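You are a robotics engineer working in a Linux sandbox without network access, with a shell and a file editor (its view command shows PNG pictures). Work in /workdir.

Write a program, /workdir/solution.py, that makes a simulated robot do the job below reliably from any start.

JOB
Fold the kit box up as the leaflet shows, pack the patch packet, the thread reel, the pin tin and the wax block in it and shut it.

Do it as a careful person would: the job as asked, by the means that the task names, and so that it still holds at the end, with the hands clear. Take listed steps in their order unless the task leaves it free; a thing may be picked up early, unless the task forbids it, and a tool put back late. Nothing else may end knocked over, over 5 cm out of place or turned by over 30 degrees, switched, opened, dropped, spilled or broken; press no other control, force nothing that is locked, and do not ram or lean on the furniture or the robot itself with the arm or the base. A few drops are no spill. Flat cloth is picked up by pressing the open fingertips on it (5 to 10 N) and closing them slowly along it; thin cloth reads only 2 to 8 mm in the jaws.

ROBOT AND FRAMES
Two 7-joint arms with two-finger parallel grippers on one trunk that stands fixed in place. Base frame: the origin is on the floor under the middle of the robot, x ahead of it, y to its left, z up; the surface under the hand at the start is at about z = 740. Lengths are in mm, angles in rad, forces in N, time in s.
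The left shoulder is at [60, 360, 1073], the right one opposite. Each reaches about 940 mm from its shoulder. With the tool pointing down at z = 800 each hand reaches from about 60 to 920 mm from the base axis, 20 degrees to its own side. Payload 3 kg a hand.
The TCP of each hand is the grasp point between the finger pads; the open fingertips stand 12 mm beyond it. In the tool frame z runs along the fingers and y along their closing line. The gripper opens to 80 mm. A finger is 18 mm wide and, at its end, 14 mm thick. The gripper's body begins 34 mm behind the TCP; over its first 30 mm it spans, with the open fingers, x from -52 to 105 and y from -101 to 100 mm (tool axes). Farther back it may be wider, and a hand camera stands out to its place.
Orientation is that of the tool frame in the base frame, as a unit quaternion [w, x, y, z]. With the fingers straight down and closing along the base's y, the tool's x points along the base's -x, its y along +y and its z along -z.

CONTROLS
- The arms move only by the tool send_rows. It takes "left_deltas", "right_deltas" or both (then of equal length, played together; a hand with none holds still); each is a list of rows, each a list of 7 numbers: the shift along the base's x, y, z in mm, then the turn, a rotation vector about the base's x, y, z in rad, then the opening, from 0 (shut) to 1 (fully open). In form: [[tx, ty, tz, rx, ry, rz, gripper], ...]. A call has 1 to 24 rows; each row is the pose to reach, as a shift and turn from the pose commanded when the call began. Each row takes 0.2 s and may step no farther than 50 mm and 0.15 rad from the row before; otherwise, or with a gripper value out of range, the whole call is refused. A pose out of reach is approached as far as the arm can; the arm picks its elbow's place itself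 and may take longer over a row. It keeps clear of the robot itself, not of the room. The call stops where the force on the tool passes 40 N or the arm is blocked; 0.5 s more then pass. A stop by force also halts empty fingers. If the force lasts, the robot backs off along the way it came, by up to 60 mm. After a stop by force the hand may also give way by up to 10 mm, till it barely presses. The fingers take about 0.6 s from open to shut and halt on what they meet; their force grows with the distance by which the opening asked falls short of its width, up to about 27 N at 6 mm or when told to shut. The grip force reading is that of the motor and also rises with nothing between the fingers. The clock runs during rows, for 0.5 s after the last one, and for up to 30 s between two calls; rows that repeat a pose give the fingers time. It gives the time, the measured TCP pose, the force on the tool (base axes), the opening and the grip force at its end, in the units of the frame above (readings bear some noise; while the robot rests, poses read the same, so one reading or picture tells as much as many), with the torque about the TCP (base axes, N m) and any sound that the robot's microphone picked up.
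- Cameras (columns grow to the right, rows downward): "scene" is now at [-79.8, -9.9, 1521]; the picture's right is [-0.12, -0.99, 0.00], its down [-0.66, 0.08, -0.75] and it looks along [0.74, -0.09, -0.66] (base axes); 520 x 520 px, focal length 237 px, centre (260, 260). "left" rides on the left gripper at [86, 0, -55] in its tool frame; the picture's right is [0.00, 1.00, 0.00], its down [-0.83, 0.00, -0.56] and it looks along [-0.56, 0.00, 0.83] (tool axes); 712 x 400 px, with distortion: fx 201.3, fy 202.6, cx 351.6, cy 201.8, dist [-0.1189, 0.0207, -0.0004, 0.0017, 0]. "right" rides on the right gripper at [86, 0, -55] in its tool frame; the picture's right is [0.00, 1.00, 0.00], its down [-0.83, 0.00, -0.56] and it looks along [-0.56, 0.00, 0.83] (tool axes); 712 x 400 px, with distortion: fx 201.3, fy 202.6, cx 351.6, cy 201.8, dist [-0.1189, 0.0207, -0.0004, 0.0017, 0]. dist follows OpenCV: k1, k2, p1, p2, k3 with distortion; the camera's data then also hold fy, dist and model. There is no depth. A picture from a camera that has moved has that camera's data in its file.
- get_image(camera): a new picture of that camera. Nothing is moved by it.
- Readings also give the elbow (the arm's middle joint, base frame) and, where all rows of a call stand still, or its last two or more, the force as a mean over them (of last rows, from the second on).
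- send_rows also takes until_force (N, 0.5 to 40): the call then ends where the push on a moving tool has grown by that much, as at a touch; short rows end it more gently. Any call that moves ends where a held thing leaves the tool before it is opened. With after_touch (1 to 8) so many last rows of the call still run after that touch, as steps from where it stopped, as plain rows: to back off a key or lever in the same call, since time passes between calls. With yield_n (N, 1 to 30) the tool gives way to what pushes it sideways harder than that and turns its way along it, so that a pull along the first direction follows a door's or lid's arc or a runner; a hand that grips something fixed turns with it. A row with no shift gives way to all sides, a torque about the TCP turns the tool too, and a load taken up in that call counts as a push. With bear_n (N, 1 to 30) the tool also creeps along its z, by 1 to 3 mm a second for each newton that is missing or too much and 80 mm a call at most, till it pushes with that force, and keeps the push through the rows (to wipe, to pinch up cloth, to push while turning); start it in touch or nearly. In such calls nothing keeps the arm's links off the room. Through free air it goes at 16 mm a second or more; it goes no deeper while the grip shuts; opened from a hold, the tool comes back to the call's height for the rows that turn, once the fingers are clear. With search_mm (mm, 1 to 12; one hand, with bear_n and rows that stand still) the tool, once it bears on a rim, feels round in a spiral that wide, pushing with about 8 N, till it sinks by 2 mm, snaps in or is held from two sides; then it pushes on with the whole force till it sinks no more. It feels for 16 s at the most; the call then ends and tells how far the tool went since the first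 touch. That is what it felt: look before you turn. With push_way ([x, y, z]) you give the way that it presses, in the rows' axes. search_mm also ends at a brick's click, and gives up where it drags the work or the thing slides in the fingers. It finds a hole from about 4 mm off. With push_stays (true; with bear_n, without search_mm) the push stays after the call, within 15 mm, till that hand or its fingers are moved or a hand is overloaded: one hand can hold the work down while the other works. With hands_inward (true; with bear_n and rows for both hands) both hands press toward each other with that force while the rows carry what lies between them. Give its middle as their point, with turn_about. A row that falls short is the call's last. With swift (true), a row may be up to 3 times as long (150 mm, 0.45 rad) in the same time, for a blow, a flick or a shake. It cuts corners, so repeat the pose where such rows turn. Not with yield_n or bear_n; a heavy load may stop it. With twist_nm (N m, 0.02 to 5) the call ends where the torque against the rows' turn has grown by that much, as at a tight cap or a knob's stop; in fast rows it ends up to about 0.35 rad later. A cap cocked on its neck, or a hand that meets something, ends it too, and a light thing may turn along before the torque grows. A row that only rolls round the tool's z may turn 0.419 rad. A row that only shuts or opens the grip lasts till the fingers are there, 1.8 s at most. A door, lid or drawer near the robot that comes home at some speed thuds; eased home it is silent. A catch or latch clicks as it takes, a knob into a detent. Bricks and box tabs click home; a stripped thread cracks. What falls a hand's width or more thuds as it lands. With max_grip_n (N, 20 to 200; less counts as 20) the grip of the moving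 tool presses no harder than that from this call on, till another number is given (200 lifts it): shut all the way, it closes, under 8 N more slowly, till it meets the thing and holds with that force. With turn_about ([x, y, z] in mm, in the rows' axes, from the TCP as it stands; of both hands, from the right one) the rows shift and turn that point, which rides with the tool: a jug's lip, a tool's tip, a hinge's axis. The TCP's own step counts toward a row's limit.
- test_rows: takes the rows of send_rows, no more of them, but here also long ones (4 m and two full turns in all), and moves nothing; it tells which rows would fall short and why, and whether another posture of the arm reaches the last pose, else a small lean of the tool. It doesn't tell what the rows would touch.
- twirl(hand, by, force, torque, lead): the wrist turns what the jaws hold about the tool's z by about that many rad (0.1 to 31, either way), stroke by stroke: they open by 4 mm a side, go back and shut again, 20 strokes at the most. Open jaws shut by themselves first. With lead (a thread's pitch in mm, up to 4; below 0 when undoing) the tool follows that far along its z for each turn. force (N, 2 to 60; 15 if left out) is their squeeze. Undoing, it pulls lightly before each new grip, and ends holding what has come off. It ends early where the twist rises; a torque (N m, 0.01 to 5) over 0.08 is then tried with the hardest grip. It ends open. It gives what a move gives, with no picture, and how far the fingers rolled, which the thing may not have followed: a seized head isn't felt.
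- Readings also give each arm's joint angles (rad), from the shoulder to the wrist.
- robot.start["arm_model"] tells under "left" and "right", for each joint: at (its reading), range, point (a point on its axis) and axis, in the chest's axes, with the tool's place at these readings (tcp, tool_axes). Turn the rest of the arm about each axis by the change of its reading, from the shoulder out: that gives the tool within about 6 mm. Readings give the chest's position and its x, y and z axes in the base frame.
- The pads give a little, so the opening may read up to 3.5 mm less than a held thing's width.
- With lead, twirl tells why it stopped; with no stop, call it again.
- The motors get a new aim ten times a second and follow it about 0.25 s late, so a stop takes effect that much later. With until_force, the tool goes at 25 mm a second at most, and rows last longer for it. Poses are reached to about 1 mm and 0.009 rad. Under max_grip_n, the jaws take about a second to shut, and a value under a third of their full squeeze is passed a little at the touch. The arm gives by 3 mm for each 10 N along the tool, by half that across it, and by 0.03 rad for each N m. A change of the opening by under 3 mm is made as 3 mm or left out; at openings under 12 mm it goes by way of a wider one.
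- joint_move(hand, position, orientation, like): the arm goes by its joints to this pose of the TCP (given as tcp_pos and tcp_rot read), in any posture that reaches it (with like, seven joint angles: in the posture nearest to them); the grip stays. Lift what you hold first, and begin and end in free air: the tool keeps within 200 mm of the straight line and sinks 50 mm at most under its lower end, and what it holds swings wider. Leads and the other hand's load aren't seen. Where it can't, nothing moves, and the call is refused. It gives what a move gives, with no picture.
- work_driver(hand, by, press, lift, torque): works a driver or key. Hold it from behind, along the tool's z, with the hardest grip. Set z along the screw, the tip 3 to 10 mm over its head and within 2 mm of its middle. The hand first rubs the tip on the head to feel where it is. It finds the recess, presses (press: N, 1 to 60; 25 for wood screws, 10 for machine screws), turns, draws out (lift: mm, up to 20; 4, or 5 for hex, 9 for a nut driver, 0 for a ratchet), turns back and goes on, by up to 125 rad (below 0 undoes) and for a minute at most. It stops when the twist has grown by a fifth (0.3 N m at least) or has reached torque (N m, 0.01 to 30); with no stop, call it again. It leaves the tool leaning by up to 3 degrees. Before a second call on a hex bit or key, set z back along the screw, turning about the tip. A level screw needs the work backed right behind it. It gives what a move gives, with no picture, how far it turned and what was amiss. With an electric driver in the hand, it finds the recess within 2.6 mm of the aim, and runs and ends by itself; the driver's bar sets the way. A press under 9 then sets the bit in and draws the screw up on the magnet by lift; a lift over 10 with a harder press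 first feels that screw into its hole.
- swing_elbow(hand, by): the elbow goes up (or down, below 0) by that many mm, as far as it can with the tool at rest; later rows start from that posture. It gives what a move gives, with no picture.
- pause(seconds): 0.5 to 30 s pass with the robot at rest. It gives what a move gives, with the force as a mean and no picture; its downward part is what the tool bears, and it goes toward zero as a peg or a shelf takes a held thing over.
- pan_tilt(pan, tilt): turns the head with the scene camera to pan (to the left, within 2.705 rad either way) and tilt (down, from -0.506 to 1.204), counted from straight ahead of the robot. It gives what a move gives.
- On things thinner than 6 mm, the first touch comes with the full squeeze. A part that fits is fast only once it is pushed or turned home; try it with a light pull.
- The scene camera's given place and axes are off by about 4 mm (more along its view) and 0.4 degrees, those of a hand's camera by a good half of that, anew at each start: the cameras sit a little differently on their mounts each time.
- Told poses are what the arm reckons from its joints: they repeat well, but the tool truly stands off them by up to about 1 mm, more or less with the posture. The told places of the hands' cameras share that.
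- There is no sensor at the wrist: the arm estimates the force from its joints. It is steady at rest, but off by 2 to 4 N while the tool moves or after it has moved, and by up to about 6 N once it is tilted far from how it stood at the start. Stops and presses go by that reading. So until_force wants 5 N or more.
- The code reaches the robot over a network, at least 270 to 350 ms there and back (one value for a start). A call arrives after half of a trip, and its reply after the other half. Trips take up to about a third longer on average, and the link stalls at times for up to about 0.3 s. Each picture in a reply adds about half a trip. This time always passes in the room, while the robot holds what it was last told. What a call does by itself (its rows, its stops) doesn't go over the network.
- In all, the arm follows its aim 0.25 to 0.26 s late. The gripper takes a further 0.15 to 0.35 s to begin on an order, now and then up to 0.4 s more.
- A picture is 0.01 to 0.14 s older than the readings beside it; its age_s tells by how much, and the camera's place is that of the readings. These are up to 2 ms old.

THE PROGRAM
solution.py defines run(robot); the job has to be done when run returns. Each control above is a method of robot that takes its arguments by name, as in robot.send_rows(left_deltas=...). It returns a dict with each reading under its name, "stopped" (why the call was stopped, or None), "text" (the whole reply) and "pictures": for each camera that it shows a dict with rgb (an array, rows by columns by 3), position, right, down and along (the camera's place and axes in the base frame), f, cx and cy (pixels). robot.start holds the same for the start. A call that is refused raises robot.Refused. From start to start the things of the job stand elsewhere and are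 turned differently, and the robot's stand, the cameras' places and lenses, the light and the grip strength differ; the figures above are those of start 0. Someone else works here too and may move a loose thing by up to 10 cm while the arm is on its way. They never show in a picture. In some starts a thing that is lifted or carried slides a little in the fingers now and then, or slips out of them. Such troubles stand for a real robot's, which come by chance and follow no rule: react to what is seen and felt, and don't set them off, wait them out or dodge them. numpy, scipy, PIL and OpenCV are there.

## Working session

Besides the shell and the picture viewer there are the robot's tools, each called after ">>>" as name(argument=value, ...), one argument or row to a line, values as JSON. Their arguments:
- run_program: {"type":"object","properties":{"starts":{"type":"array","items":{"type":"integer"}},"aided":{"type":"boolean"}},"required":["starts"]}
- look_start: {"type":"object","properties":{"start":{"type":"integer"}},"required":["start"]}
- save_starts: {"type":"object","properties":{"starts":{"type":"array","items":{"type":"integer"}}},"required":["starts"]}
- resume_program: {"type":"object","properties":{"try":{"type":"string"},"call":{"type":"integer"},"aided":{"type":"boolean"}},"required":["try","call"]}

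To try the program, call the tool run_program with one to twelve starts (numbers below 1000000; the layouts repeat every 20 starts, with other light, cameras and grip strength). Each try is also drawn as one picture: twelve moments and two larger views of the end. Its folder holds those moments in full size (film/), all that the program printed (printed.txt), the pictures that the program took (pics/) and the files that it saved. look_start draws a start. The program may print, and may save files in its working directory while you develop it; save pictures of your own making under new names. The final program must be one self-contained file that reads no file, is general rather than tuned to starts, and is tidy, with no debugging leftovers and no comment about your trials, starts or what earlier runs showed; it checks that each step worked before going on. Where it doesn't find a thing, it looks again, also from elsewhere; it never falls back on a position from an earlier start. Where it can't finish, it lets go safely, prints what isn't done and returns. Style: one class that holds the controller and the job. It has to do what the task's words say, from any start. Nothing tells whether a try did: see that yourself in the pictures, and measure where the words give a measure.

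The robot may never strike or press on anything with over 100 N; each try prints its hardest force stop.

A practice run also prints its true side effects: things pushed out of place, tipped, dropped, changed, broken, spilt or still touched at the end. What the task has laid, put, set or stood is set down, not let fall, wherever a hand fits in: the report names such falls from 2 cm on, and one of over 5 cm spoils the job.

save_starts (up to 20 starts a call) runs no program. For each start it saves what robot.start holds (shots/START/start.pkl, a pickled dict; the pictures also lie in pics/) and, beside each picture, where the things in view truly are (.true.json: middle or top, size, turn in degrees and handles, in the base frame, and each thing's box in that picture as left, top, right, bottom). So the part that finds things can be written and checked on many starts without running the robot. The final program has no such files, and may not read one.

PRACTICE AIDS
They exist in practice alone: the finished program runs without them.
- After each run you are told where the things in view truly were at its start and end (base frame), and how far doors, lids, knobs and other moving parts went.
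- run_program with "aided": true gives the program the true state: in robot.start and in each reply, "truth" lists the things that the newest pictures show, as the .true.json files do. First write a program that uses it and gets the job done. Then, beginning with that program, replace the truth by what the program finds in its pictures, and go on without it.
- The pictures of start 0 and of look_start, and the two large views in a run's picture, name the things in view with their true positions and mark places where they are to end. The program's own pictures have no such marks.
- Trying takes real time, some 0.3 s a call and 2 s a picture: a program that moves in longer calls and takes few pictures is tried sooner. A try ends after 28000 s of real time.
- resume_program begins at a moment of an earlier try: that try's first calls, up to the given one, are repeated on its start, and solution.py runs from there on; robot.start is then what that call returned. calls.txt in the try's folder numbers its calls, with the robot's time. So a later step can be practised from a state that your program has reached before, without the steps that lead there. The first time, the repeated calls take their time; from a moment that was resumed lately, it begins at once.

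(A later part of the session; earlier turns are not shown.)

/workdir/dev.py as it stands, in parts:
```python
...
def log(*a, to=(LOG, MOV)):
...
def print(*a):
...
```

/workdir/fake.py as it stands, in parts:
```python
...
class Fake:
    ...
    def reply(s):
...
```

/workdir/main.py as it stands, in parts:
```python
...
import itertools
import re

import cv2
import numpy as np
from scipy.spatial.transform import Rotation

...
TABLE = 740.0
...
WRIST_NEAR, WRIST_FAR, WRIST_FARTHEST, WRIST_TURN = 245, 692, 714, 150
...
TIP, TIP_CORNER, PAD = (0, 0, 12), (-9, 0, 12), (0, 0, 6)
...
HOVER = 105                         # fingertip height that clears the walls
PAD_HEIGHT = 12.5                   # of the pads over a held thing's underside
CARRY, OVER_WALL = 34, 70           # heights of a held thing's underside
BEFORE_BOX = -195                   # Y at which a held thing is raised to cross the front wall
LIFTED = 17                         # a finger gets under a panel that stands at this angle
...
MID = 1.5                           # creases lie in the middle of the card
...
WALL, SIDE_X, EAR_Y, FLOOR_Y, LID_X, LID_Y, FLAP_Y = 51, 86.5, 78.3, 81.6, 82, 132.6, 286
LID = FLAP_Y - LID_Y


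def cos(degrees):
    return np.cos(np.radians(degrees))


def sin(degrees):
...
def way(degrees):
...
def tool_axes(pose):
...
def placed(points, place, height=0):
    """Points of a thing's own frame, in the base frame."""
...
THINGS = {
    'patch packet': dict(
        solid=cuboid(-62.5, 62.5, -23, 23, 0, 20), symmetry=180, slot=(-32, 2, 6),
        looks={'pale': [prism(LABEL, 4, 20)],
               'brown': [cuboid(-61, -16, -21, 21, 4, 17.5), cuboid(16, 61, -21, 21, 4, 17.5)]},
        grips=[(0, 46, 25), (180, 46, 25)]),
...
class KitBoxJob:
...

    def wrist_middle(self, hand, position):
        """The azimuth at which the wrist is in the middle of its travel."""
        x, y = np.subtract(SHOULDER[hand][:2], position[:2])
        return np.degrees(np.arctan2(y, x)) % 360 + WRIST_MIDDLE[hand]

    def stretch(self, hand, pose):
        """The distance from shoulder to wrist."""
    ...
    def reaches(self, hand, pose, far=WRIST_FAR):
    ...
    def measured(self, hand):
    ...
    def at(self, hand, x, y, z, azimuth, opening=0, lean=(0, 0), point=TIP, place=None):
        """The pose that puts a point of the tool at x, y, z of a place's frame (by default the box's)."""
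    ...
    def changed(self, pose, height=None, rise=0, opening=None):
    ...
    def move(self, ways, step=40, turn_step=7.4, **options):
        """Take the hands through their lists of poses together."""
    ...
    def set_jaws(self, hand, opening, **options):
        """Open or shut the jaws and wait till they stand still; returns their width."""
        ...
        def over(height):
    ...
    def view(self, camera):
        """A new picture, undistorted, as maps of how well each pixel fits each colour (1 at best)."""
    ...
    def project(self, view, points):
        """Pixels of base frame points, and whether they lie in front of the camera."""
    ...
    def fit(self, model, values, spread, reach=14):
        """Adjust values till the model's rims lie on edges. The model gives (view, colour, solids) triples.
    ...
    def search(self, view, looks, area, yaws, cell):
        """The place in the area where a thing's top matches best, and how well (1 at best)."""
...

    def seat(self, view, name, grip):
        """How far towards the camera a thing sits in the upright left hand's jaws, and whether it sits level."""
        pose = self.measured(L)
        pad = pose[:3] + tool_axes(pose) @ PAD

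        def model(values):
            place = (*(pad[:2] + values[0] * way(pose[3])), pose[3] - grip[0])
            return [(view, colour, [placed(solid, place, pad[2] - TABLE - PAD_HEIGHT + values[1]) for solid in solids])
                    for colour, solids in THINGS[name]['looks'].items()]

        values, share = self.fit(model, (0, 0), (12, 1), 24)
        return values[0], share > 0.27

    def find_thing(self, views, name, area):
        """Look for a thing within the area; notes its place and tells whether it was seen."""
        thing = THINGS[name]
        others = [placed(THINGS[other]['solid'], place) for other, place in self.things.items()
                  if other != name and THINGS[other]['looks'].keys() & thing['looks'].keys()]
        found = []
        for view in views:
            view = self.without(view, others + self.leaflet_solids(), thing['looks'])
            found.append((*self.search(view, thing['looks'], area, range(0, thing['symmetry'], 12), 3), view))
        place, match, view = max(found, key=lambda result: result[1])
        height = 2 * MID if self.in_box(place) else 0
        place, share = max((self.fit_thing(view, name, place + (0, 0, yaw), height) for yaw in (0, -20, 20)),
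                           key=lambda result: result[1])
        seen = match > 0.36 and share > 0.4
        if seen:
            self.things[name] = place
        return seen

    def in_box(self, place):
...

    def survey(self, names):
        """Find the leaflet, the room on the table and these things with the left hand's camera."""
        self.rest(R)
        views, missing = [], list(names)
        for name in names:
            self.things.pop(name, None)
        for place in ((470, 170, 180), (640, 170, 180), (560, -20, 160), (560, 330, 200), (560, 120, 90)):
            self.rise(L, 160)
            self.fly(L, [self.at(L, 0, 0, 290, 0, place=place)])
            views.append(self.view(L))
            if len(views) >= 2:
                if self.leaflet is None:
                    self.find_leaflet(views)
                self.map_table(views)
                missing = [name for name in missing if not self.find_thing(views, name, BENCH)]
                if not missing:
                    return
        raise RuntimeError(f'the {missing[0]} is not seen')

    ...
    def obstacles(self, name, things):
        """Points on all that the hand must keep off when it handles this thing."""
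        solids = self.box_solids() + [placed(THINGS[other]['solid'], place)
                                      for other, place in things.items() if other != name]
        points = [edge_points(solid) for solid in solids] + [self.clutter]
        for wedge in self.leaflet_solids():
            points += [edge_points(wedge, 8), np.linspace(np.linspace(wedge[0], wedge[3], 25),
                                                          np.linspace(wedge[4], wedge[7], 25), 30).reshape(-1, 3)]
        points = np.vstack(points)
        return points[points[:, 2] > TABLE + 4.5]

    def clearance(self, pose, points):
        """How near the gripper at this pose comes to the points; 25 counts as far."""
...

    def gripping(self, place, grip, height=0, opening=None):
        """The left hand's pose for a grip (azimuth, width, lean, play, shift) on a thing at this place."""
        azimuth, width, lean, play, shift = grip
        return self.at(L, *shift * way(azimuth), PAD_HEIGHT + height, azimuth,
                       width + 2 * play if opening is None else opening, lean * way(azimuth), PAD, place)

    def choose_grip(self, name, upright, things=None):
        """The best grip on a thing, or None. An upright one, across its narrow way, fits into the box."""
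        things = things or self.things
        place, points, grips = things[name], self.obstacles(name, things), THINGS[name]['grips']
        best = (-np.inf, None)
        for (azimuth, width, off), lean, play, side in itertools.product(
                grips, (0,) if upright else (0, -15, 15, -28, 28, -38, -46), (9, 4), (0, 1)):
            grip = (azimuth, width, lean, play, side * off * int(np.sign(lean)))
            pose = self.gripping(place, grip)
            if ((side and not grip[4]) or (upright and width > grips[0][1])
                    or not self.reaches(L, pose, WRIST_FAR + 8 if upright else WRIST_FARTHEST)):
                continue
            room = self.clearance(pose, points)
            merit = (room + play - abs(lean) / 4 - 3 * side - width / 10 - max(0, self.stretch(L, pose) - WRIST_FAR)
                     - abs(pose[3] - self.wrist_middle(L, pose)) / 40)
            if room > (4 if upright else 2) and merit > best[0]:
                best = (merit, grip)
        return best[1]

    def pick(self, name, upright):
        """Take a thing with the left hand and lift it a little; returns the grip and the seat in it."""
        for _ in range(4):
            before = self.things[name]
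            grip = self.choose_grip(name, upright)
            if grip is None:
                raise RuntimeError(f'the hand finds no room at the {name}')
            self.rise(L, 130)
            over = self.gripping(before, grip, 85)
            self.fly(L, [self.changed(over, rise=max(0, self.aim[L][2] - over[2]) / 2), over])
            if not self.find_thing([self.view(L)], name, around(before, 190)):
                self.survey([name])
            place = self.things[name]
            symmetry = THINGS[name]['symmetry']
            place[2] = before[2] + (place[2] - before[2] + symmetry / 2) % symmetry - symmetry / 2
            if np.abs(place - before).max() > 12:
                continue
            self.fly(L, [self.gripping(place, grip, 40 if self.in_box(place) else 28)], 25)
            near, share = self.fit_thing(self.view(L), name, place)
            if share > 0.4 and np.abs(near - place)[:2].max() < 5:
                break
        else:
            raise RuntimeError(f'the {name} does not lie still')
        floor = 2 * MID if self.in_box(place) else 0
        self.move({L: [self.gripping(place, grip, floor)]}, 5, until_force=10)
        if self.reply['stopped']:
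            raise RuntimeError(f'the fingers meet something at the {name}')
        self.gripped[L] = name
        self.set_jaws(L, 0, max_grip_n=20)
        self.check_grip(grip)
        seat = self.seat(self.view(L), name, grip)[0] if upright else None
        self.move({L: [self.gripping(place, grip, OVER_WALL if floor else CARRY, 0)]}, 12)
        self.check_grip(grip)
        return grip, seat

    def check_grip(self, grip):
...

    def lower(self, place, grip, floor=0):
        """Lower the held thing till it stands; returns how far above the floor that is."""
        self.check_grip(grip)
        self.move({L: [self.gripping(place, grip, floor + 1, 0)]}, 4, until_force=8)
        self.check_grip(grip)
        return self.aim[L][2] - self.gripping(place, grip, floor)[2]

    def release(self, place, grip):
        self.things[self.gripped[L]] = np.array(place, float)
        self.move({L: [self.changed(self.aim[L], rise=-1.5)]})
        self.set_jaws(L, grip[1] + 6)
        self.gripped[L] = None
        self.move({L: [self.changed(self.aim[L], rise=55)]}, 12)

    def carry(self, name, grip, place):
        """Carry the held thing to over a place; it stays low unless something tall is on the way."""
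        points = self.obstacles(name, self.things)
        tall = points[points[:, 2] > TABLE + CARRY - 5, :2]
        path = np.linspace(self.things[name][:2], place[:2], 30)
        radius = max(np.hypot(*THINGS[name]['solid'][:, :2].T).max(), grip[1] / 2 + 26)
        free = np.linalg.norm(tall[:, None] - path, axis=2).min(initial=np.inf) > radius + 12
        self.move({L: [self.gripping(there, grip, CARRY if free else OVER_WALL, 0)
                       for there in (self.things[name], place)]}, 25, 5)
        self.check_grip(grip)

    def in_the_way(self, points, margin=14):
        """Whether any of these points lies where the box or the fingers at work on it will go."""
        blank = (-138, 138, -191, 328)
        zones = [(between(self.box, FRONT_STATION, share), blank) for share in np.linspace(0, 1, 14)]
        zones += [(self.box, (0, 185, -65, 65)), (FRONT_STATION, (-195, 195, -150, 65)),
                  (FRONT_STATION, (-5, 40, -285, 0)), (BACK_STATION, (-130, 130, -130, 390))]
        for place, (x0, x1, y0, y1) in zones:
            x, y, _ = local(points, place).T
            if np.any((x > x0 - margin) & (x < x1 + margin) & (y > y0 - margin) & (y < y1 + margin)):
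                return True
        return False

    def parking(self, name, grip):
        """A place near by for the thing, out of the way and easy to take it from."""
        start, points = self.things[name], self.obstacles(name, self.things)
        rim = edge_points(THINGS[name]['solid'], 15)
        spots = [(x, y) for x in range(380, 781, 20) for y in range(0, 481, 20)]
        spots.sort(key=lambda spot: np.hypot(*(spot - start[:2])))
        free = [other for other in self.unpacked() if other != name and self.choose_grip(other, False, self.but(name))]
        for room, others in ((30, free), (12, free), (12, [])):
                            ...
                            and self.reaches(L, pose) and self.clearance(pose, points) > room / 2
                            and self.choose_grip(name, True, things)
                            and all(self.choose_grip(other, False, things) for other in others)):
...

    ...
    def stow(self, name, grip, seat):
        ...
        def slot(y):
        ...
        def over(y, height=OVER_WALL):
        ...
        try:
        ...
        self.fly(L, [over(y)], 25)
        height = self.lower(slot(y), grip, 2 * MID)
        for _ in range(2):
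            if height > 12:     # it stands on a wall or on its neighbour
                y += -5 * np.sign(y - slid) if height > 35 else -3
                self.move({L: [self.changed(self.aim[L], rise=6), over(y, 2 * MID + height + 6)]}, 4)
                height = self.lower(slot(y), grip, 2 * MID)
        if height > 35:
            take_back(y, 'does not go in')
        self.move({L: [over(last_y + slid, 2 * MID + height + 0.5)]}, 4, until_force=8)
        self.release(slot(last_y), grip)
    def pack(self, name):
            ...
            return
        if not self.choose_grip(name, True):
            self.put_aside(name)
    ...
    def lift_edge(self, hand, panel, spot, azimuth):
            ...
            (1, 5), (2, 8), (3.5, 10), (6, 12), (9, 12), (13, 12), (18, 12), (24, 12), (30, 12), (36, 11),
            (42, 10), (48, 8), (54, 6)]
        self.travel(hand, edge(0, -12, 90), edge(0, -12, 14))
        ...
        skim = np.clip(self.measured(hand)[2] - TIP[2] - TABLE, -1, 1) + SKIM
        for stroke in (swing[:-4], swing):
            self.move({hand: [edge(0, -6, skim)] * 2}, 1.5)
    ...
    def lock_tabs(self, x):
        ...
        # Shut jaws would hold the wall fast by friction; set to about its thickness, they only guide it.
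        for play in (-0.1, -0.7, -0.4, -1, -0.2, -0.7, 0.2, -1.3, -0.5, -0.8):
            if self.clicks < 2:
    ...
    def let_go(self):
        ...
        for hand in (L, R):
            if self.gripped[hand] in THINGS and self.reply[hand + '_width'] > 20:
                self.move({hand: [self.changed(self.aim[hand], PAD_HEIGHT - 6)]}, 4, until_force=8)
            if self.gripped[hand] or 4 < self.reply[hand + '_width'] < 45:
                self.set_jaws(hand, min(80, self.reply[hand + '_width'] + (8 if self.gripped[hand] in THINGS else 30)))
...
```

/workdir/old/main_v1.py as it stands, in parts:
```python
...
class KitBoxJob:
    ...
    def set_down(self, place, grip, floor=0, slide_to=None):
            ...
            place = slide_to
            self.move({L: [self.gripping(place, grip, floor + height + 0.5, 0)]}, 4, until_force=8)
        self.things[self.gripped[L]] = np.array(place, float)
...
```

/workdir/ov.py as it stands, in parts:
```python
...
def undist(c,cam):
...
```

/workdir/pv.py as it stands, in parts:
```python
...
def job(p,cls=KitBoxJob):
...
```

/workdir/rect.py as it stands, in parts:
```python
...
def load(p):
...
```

```bash
cd /workdir && cat > crop.py <<'P'
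"""crop.py name run:i ... : zoomed crops round a thing"""
import sys,pv,ov,numpy as np,cv2
from main import *
ims=[]
for a in sys.argv[2:]:
    r,i=a.split(':'); p=pv.load(r)[int(i)]; j,c=pv.job(p); v=j.view(p['cam']); im=ov.undist(c,p['cam'])
    t=np.array(p['T'][sys.argv[1]]['centre']); u=j.project(v,t)[0]; h=int(60*300/((t-v['position'])@v['told'][1][2]))
    im=cv2.getRectSubPix(im,(2*h,2*h),tuple(map(float,u))); im=cv2.resize(im,(200,200),interpolation=cv2.INTER_CUBIC); cv2.putText(im,a[4:],(3,12),0,.4,(0,0,255),1); ims.append(im)
while len(ims)%6: ims.append(ims[0]*0)
cv2.imwrite('v/a.png',np.vstack([np.hstack(ims[i:i+6]) for i in range(0,len(ims),6)]))
P
python3 crop.py 'pin tin' 064_start24:104 064_start24:105 064_start24:106 064_start24:110 064_start24:111 064_start24:113 064_start23:101 064_start23:102 064_start23:103 064_start20:115 064_start20:117 064_start20:118
```

```text
(no output)
```

View /workdir/v/a.png

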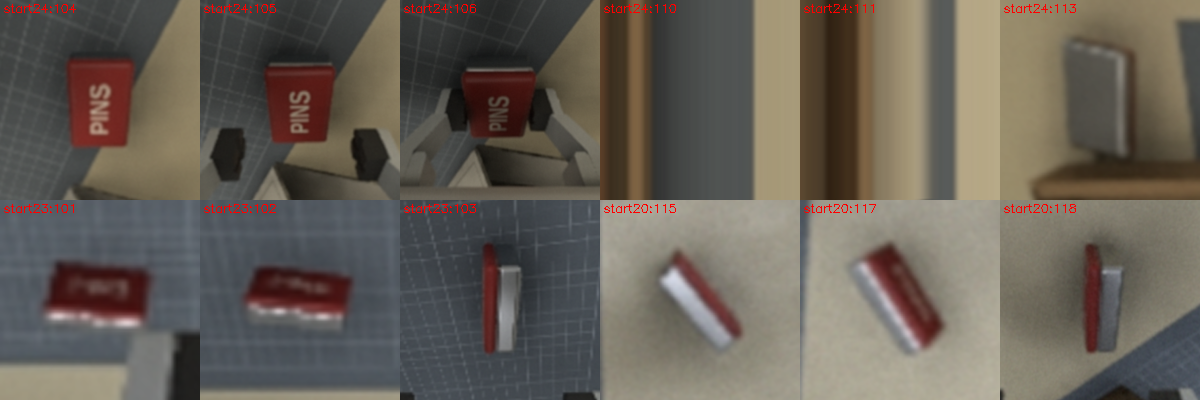

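```bash
cd /workdir && python3 - <<'P'
import glob,re
n=0
for d in sorted(glob.glob('runs/06[234]_*')):
    step=None; prev=None
    for l in open(d+'/log.txt'):
        if l.startswith('#') or l.startswith('!!'): step=l.split(' ',2)[2].strip()[:17]; prev=None
        m=re.search(r'seat (\S+) (\S+) \[(\S+) (\S+) (\S+?) ?\] (\d+)',l)
        if m:
            v=list(map(float,m.groups())); n+=prev is None
            if prev and (max(abs(a-b) for a,b in zip(v[2:],prev[2:]))>1.6 or abs(v[0]-prev[0])>3 or v[1]<.35): print(d[5:],step,prev,v)
            prev=v
print(n)
P
./G 064_start20 '#20 ' '#21 ' | head -30 | cut -c1-120; python3 - <<'P'
import pv,numpy as np
from main import *
for i in (109,110,111,112,113):
    p=pv.load('064_start24')[i]; j,c=pv.job(p); v=j.view(L); u=j.project(v,np.array([419,165,750.]))[0]; print(i,u.round(),v['seen'][int(np.clip(u[1],0,619)),int(np.clip(u[0],0,1099))],'pin tin' in p['seen'])
P
```

```text
062_start1 pack wax block [0.9, 1.0, -0.2, -0.2, 10.0, 0.0] [3.0, 1.0, -0.4, -0.2, 13.5, 3.0]
062_start11 pack patch packet [-1.4, 0.67, 0.1, -0.6, 8.8, 0.0] [-4.5, 0.16, 40.9, -0.1, 35.6, 32.0]
062_start4 patch packet: sto [-0.4, 0.68, 0.1, -0.1, 8.1, 0.0] [-3.8, 0.45, 0.5, -0.4, 8.5, 0.0]
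062_start4 pack thread reel [12.0, 0.74, -1.2, -0.6, 4.4, 0.0] [3.8, 1.0, -0.9, -0.1, 4.6, 0.0]
062_start9 pack patch packet [-1.8, 0.63, -1.3, -0.1, 8.7, 0.0] [-3.6, 0.38, -0.5, -0.0, 13.1, 0.0]
063_start10 pack wax block [1.2, 1.0, -0.6, 0.4, 10.0, 0.0] [-0.6, 1.0, -2.6, 1.0, 10.0, 0.0]
063_start11 pack patch packet [-1.4, 0.64, -0.2, -0.5, 8.5, 0.0] [0.0, 0.4, -0.2, 0.2, 14.5, 0.0]
063_start11 pack patch packet [0.0, 0.4, -0.2, 0.2, 14.5, 0.0] [-0.4, 0.33, 0.0, -0.6, 14.2, 0.0]
063_start16 pack patch packet [-2.2, 0.42, 0.1, 0.2, 9.1, 0.0] [-1.2, 0.41, 0.3, -0.2, 12.4, 0.0]
063_start16 pack wax block [-0.1, 1.0, -1.7, -0.0, 10.1, 0.0] [4.2, 0.92, -1.7, -0.3, 14.3, 1.0]
063_start18 pack patch packet [-0.6, 0.44, 0.5, 0.1, 10.3, 0.0] [-2.0, 0.34, -0.0, 0.9, 9.6, 0.0]
063_start8 pack pin tin [-0.5, 0.96, -0.4, -0.5, 8.9, 0.0] [3.5, 0.44, -0.4, 0.3, 13.2, 1.0]
064_start24 pack patch packet [-1.6, 0.64, 0.6, 0.5, 8.6, 0.0] [0.0, 0.38, 1.4, -0.1, 13.8, 0.0]
064_start24 pack patch packet [0.0, 0.38, 1.4, -0.1, 13.8, 0.0] [-1.8, 0.29, -0.0, 0.3, 13.3, 0.0]
064_start29 pack patch packet [-0.3, 0.44, -0.7, 0.7, 7.8, 1.0] [-1.6, 0.33, -1.0, -0.8, 8.2, 1.0]
064_start36 pack patch packet [-1.4, 0.67, 0.8, 0.5, 8.1, 0.0] [-0.4, 0.41, 0.8, 0.6, 14.7, 1.0]
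121
#20 t=1304 pack pin tin
1308.2 pack:1000 l[-2.6 -120.4 289.7] e[-1.4 0.5 -0.3] F[-1 -0 -0] w0.0 | [475 48 -179] WT89 LF70 FW89 IW91 LFE90 RFE90 
p108 box [-0.9 0.6 -0.2] 0.99
1309.7 survey:759 l[1.8 -121.7 290.6] e[-1.1 0.3 0.6] F[-1 -1 0] w0.0 | 
1312.0 survey:759 l[-167.7 -118.5 289.6] e[-0.7 0.5 -0.4] F[-2 1 1] w0.0 | RLW93
p110 pin tin fit [-0.5 -0.9 0.2] 1.00
p110 pin tin fit [-0.5 -0.8 0] 1.00
p110 pin tin fit [-0.5 -0.8 0.3] 1.00
p110 pin tin [500.5 220.1 -0.8] [-0.5 -0.9 0.2]
p110 wax block fit [0.9 -0.9 -0.7] 0.97
p110 wax block fit [-0.2 -1 -19.1] 0.83
p110 wax block fit [1.1 -1.2 0.5] 1.00
p110 wax block [402.1 216.8 22.5] [1.1 -1.2 0.5]
1317.2 pick:835 l[-28.8 -172.3 91.3] e[-0.3 0.9 -0.4] F[-2 -1 -0] w76.0 | 
p111 pin tin fit [0 0.5 0.2] 0.91
p111 pin tin fit [0 0.6 -0.8] 0.95
p111 pin tin fit [0.1 0.6 1] 0.89
p111 pin tin [501 221.6 -1.8] [0 0.6 -0.8]
1319.1 pick:843 l[-30.3 -173.7 34.5] e[-1.2 1 -0.2] F[-2 -1 -0] w76.0 | 
p112 pin tin fit [0.2 0.5 0.1] 0.89
1321.5 pick:850 l[-30.2 -174.2 6.5] e[-1.1 0.5 -0.2] F[0 -1 1] w76.0 | 
1323.5 pick:854 l[-30.3 -174.3 6.6] e[-1.2 0.4 -0.1] F[-0 -1 0] w57.6 | 
1324.7 pick:854 l[-30.3 -174.3 6.6] e[-1.2 0.4 -0.1] F[-0 -1 0] w57.6 | 
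1326.1 pick:857 l[-29.9 -174.2 40.6] e[-0.8 0.5 -0.1] F[-1 1 -0] w57.6 | 
1331.1 carry:886 l[-159.1 -168.9 40.8] e[27.9 0.5 0.2] F[-1 0 1] w36.4 stopped in row 20 (left hand): the held thing lef
!! pack pin tin: stopped in row 20 (left hand): the held thing left the tool
1332.5 let_go:1369 l[-159 -168.9 36.8] e[0.1 -0 30] F[-2 1 1] w0.0 stopped in row 3 (left hand): the force on the tool c
1333.9 let_go:1371 l[-159.2 -168.9 36.8] e[-0.2 0 0] F[-2 1 1] w8.0 | 
1335.6 let_go:1373 l[-159.1 -168.8 57.1] e[-0.1 0.1 0.3] F[-1 -0 -1] w8.0 | 
1336.8 let_go:1375 l[-159.2 -169.1 130.4] e[-0.2 -0.2 0.1] F[-2 0 0] w8.0 | 
109 [548. 145.] 1 True
110 [ 549. -135.] 1 True
111 [724. -81.] 1 True
112 [409. -67.] 1 True
113 [413. 153.] 1 TrueTraceback (most recent call last):
  File "<string>", line 14, in <module>
    print(l[:220])
    ~~~~~^^^^^^^^^
BrokenPipeError: [Errno 32] Broken pipe
```

```bash
cd /workdir
for s in 24:19 36:19 39:20; do echo == $s;  ./G 064_start${s%:*} "#${s#*:} " "#$((${s#*:}+1)) " | grep -v ' fit ' | grep -B4 -m1 'no room' | cut -c1-110; done; ./G 064_start37 '#22' 'let_go' | tail -8 | cut -c1-130
```

```text
== 24:19
1201.5 pick:843 l[72.3 -173.8 34.5] e[0.7 0.4 0] F[-1 2 0] w58.2 | 
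1203.7 pick:833 l[73.1 -174.5 129.9] e[1.5 -0.3 -0.1] F[-1 2 -0] w58.2 | 
1205.0 pick:835 l[72.5 -174.2 91.6] e[0.9 -0 0.1] F[-0 2 1] w58.2 | 
p89 thread reel [400.2 162.8 11.6] [0.2 -1.2 -4.4]
!! pack thread reel: the hand finds no room at the thread reel
== 36:19
1072.0 pick:843 l[-302.8 -54.1 34.3] e[-0.1 -0.7 -0.2] F[1 1 1] w57.8 | BW42
1074.0 pick:833 l[-302 -53.5 129.9] e[0.7 -0.2 -0.1] F[0 -0 -2] w57.8 | 
1075.2 pick:835 l[-301.9 -53.9 91.4] e[0.8 -0.6 -0.1] F[-0 2 1] w57.8 | 
p85 thread reel [850.2 72.5 2.2] [-1.8 1.5 2.2]
!! pack thread reel: the hand finds no room at the thread reel
== 39:20
1115.5 pick:843 l[-107 -191.6 34.7] e[0.7 0.3 0.2] F[-0 0 -1] w54.1 | 
1117.4 pick:833 l[-107.1 -192.4 130.1] e[0.7 -0.5 0.1] F[0 1 -1] w54.1 | 
1118.6 pick:835 l[-106.6 -191.7 92.1] e[1.1 0.2 0.6] F[0 -1 -0] w54.1 | 
p96 pin tin [523.4 222.4 144] [0.4 0.4 0]
!! pack pin tin: the hand finds no room at the pin tin
p108 wax block fit [-14.9 26.7 -22.6] 0.12
p108 wax block [439.8 90 6.8] [1.8 0 4.8] NOT SEEN
1312.3 shut:1360 l[-20.9 -29.3 99.4] e[-0.3 -0.3 -0.6] F[0 -1 0] w79.7 | 
p109 L 90/92.5
p109 box [0.6 0.7 -0.5] 0.77
p109 L 80/92.5
!! shut : the lid stands at 80 degrees
1315.0 let_go:1373 l[-20.8 -29.2 119.6] e[-0.2 -0.2 -0.4] F[-0 0 -2] w79.7 | 
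```

```bash
cd /workdir && cp main.py old/main_v8.py && python3 - <<'P'
s=open('main.py').read()
def rep(a,b,n=1):
    global s
    assert s.count(a)==n,(a,s.count(a))
    s=s.replace(a,b)
def cut(a,b,new):
    global s
    i=s.index(a); k=s.index(b,i); s=s[:i]+new+s[k:]
rep("import re\n","import re\nfrom collections import namedtuple\n")
rep("""PAD_HEIGHT = 12.5                   # of the pads over a held thing's underside
CARRY, OVER_WALL = 34, 70           # heights of a held thing's underside
""","""CARRY, OVER_WALL = 14, 68           # heights of a held thing's underside
IN_BOX = 9.5                        # fingertip height at which the palm just clears the walls
""")
rep("""LID = FLAP_Y - LID_Y
""","""LID = FLAP_Y - LID_Y

# A grip on a thing: the hand's azimuth in the thing's frame, the width held, the hand's lean, the play of each
# open jaw, the shift from the thing's middle, and the height of the fingertips over its underside.
Grip = namedtuple('Grip', 'azimuth width lean play shift gap')
""")
cut("    def seat(self","    def find_thing(",'''    def seat(self, view, name, grip):
        """How far towards the camera a thing sits in the upright left hand's jaws, and whether it sits level."""
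        pose = self.measured(L)
        tip = pose[:3] + tool_axes(pose) @ TIP

        def model(values):
            place = (*(tip[:2] + values[0] * way(pose[3])), pose[3] - grip.azimuth)
            return [(view, colour, [placed(solid, place, tip[2] - TABLE - grip.gap + values[1]) for solid in solids])
                    for colour, solids in THINGS[name]['looks'].items()]

        values, share = self.fit(model, (0, 0), (12, 1), 24)
        return values[0], share > 0.23

''')
rep("return points[points[:, 2] > TABLE + 4.5]","return points[points[:, 2] > TABLE + MID]")
cut("    def gripping(","    def pick(",'''    def gripping(self, place, grip, height=0, opening=None):
        """The left hand's pose for a grip on a thing at this place and height."""
        pad = height + grip.gap + (TIP[2] - PAD[2]) * cos(grip.lean) + abs(TIP_CORNER[0] * sin(grip.lean))
        return self.at(L, *grip.shift * way(grip.azimuth), pad, grip.azimuth,
                       grip.width + 2 * grip.play if opening is None else opening,
                       grip.lean * way(grip.azimuth), PAD, place)

    def choose_grip(self, name, upright, things=None, margin=0):
        """The best grip on a thing, or None. An upright one, across its narrow way, fits into the box."""
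        things = things or self.things
        place, points, grips = things[name], self.obstacles(name, things), THINGS[name]['grips']
        gaps = (IN_BOX,) if self.in_box(place) else (2,) if upright else (2, 7)
        best = (-np.inf, None)
        for (azimuth, width, off), lean, play, side, gap in itertools.product(
                grips, (0,) if upright else (0, -15, 15, -28, 28, -38, -46), (9, 4), (0, 1), gaps):
            grip = Grip(azimuth, width, lean, play, side * off * int(np.sign(lean)), gap)
            pose = self.gripping(place, grip, self.ground(place))
            if ((side and not grip.shift) or (upright and width > grips[0][1])
                    or not self.reaches(L, pose, (WRIST_FAR + 10 if upright else WRIST_FARTHEST) - margin)):
                continue
            merit = (play - abs(lean) / 4 - 3 * side - width / 10 - 2 * gap - max(0, self.stretch(L, pose) - WRIST_FAR)
                     - abs(pose[3] - self.wrist_middle(L, pose)) / 40)
            if merit + 25 > best[0]:
                room = self.clearance(pose, points)
                if room > 2 + margin and merit + room > best[0]:
                    best = (merit + room, grip)
        return best[1]

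''')
rep('''    def survey(self''','''    def ground(self, place):
        return 2 * MID if self.in_box(place) else 0

    def survey(self''')
rep("        height = 2 * MID if self.in_box(place) else 0\n","        height = self.ground(place)\n")
rep("""        floor = 2 * MID if self.in_box(place) else 0
        self.move({L: [self.gripping(place, grip, floor)]}, 5, until_force=10)
""","""        self.move({L: [self.gripping(place, grip, self.ground(place))]}, 5, until_force=10)
""")
rep("self.gripping(place, grip, OVER_WALL if floor else CARRY, 0)]}, 12)","self.gripping(place, grip, CARRY, 0)]}, 5)")
rep("grip, 85)","grip, 90)")
rep("40 if self.in_box(place) else 28","40 if self.in_box(place) else 33")
cut("    def lower(","    def in_the_way(",'''    def lower(self, place, grip, floor=0):
        """Lower the held thing till it stands; returns how far above the floor that is."""
        self.check_grip(grip)
        self.move({L: [self.gripping(place, grip, floor, 0)]}, 4, until_force=8)
        self.check_grip(grip)
        return self.aim[L][2] - self.gripping(place, grip, floor)[2]

    def release(self, place, grip):
        self.things[self.gripped[L]] = np.array(place, float)
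        self.set_jaws(L, grip.width + 6)
        self.gripped[L] = None
        self.move({L: [self.changed(self.aim[L], rise=55)]}, 12)

    def carry(self, name, grip, place):
        """Carry the held thing to over a place, on a straight or bowed way where it can stay low."""
        start, points = self.things[name], self.obstacles(name, self.things)
        radius = max(np.hypot(*THINGS[name]['solid'][:, :2].T).max(), grip.width / 2 + 26) + 20
        shift, shares = place[:2] - start[:2], np.linspace(0, 1, 21)[:, None]
        across = way(np.degrees(np.arctan2(shift[0], -shift[1]))) * sin(180 * shares)
        routes = []
        for bow in (0, -50, 50, -100, 100, -150, 150):
            poses = np.linspace(self.gripping(start, grip, 0, 0), self.gripping(place, grip, 0, 0), len(shares))
            poses[:, :2] += bow * across
            near = np.linalg.norm(points[:, None, :2] - (start[:2] + shares * shift + bow * across), axis=2) < radius
            heights = maximum_filter1d(np.max(near * (points[:, 2:] - TABLE), axis=0), 3) + CARRY
            poses[:, 2] += heights
            if not bow or all(self.reaches(L, pose, WRIST_FARTHEST) for pose in poses):
                routes.append((heights.mean() + abs(bow) / 25, poses))
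        self.move({L: list(min(routes, key=lambda route: route[0])[1])}, 25, 5)
        self.check_grip(grip)

''')
rep("from scipy.spatial","from scipy.ndimage import maximum_filter1d\nfrom scipy.spatial")
rep("grip[1]","grip.width"); rep("grip[0]","grip.azimuth")
rep("""        height = self.lower(slot(y), grip, 2 * MID)
        for _ in range(2):""","""        floor = max(2 * MID, IN_BOX - grip.gap)
        height = self.lower(slot(y), grip, floor)
        for _ in range(2):""")
rep("if height > 12:     #","if height > 9:      #")
rep("over(y, 2 * MID + height + 6)","over(y, floor + height + 6)")
rep("height = self.lower(slot(y), grip, 2 * MID)","height = self.lower(slot(y), grip, floor)")
rep("2 * MID + height + 0.5","floor + height + 0.5")
rep("if height > 35 else -3","if height > 32 else -3"); rep("if height > 35:","if height > 32:")
rep("""            if self.gripped[hand] in THINGS and self.reply[hand + '_width'] > 20:
                self.move({hand: [self.changed(self.aim[hand], PAD_HEIGHT - 6)]}, 4, until_force=8)
""","""            if self.gripped[hand] in THINGS and self.set_jaws(hand, 0) > 10:
                self.move({hand: [self.changed(self.aim[hand], 2)]}, 4, until_force=8)
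""")
rep("and self.choose_grip(name, True, things)","and self.choose_grip(name, True, things, 6)")
rep("        if not self.choose_grip(name, True):","        if not self.choose_grip(name, True, margin=2):")
rep("(-0.1, -0.7, -0.4, -1, -0.2, -0.7, 0.2, -1.3, -0.5, -0.8)","(-0.1, -0.7, -1, -0.4, -1.3, -0.8, 0.1, -1.6, -0.5, -1.1)")
rep("(42, 10), (48, 8), (54, 6)]","(42, 10), (48, 8), (54, 6), (60, 4)]"); rep("swing[:-4]","swing[:-5]")
open('main.py','w').write(s)
P
grep -n "THINGS\[" main.py | cut -c1-150; sed -n '/def parking/,/def but/p' main.py | head -5
```

```text
719:        looks = THINGS[name]['looks']
731:                    for colour, solids in THINGS[name]['looks'].items()]
738:        thing = THINGS[name]
739:        others = [placed(THINGS[other]['solid'], place) for other, place in self.things.items()
740:                  if other != name and THINGS[other]['looks'].keys() & thing['looks'].keys()]
794:        solids = self.box_solids() + [placed(THINGS[other]['solid'], place)
820:        place, points, grips = things[name], self.obstacles(name, things), THINGS[name]['grips']
851:            symmetry = THINGS[name]['symmetry']
892:        radius = max(np.hypot(*THINGS[name]['solid'][:, :2].T).max(), grip.width / 2 + 26) + 20
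922:        rim = edge_points(THINGS[name]['solid'], 15)
964:                     if self.in_the_way(placed(edge_points(THINGS[name]['solid']), place))]
973:        x, y, last_y = THINGS[name]['slot']
995:        held = placed(THINGS[name]['solid'], slot(halt - slid), OVER_WALL)
    def parking(self, name, grip):
        """A place near by for the thing, out of the way and easy to take it from."""
        start, points = self.things[name], self.obstacles(name, self.things)
        rim = edge_points(THINGS[name]['solid'], 15)
        spots = [(x, y) for x in range(380, 781, 20) for y in range(0, 481, 20)]
```

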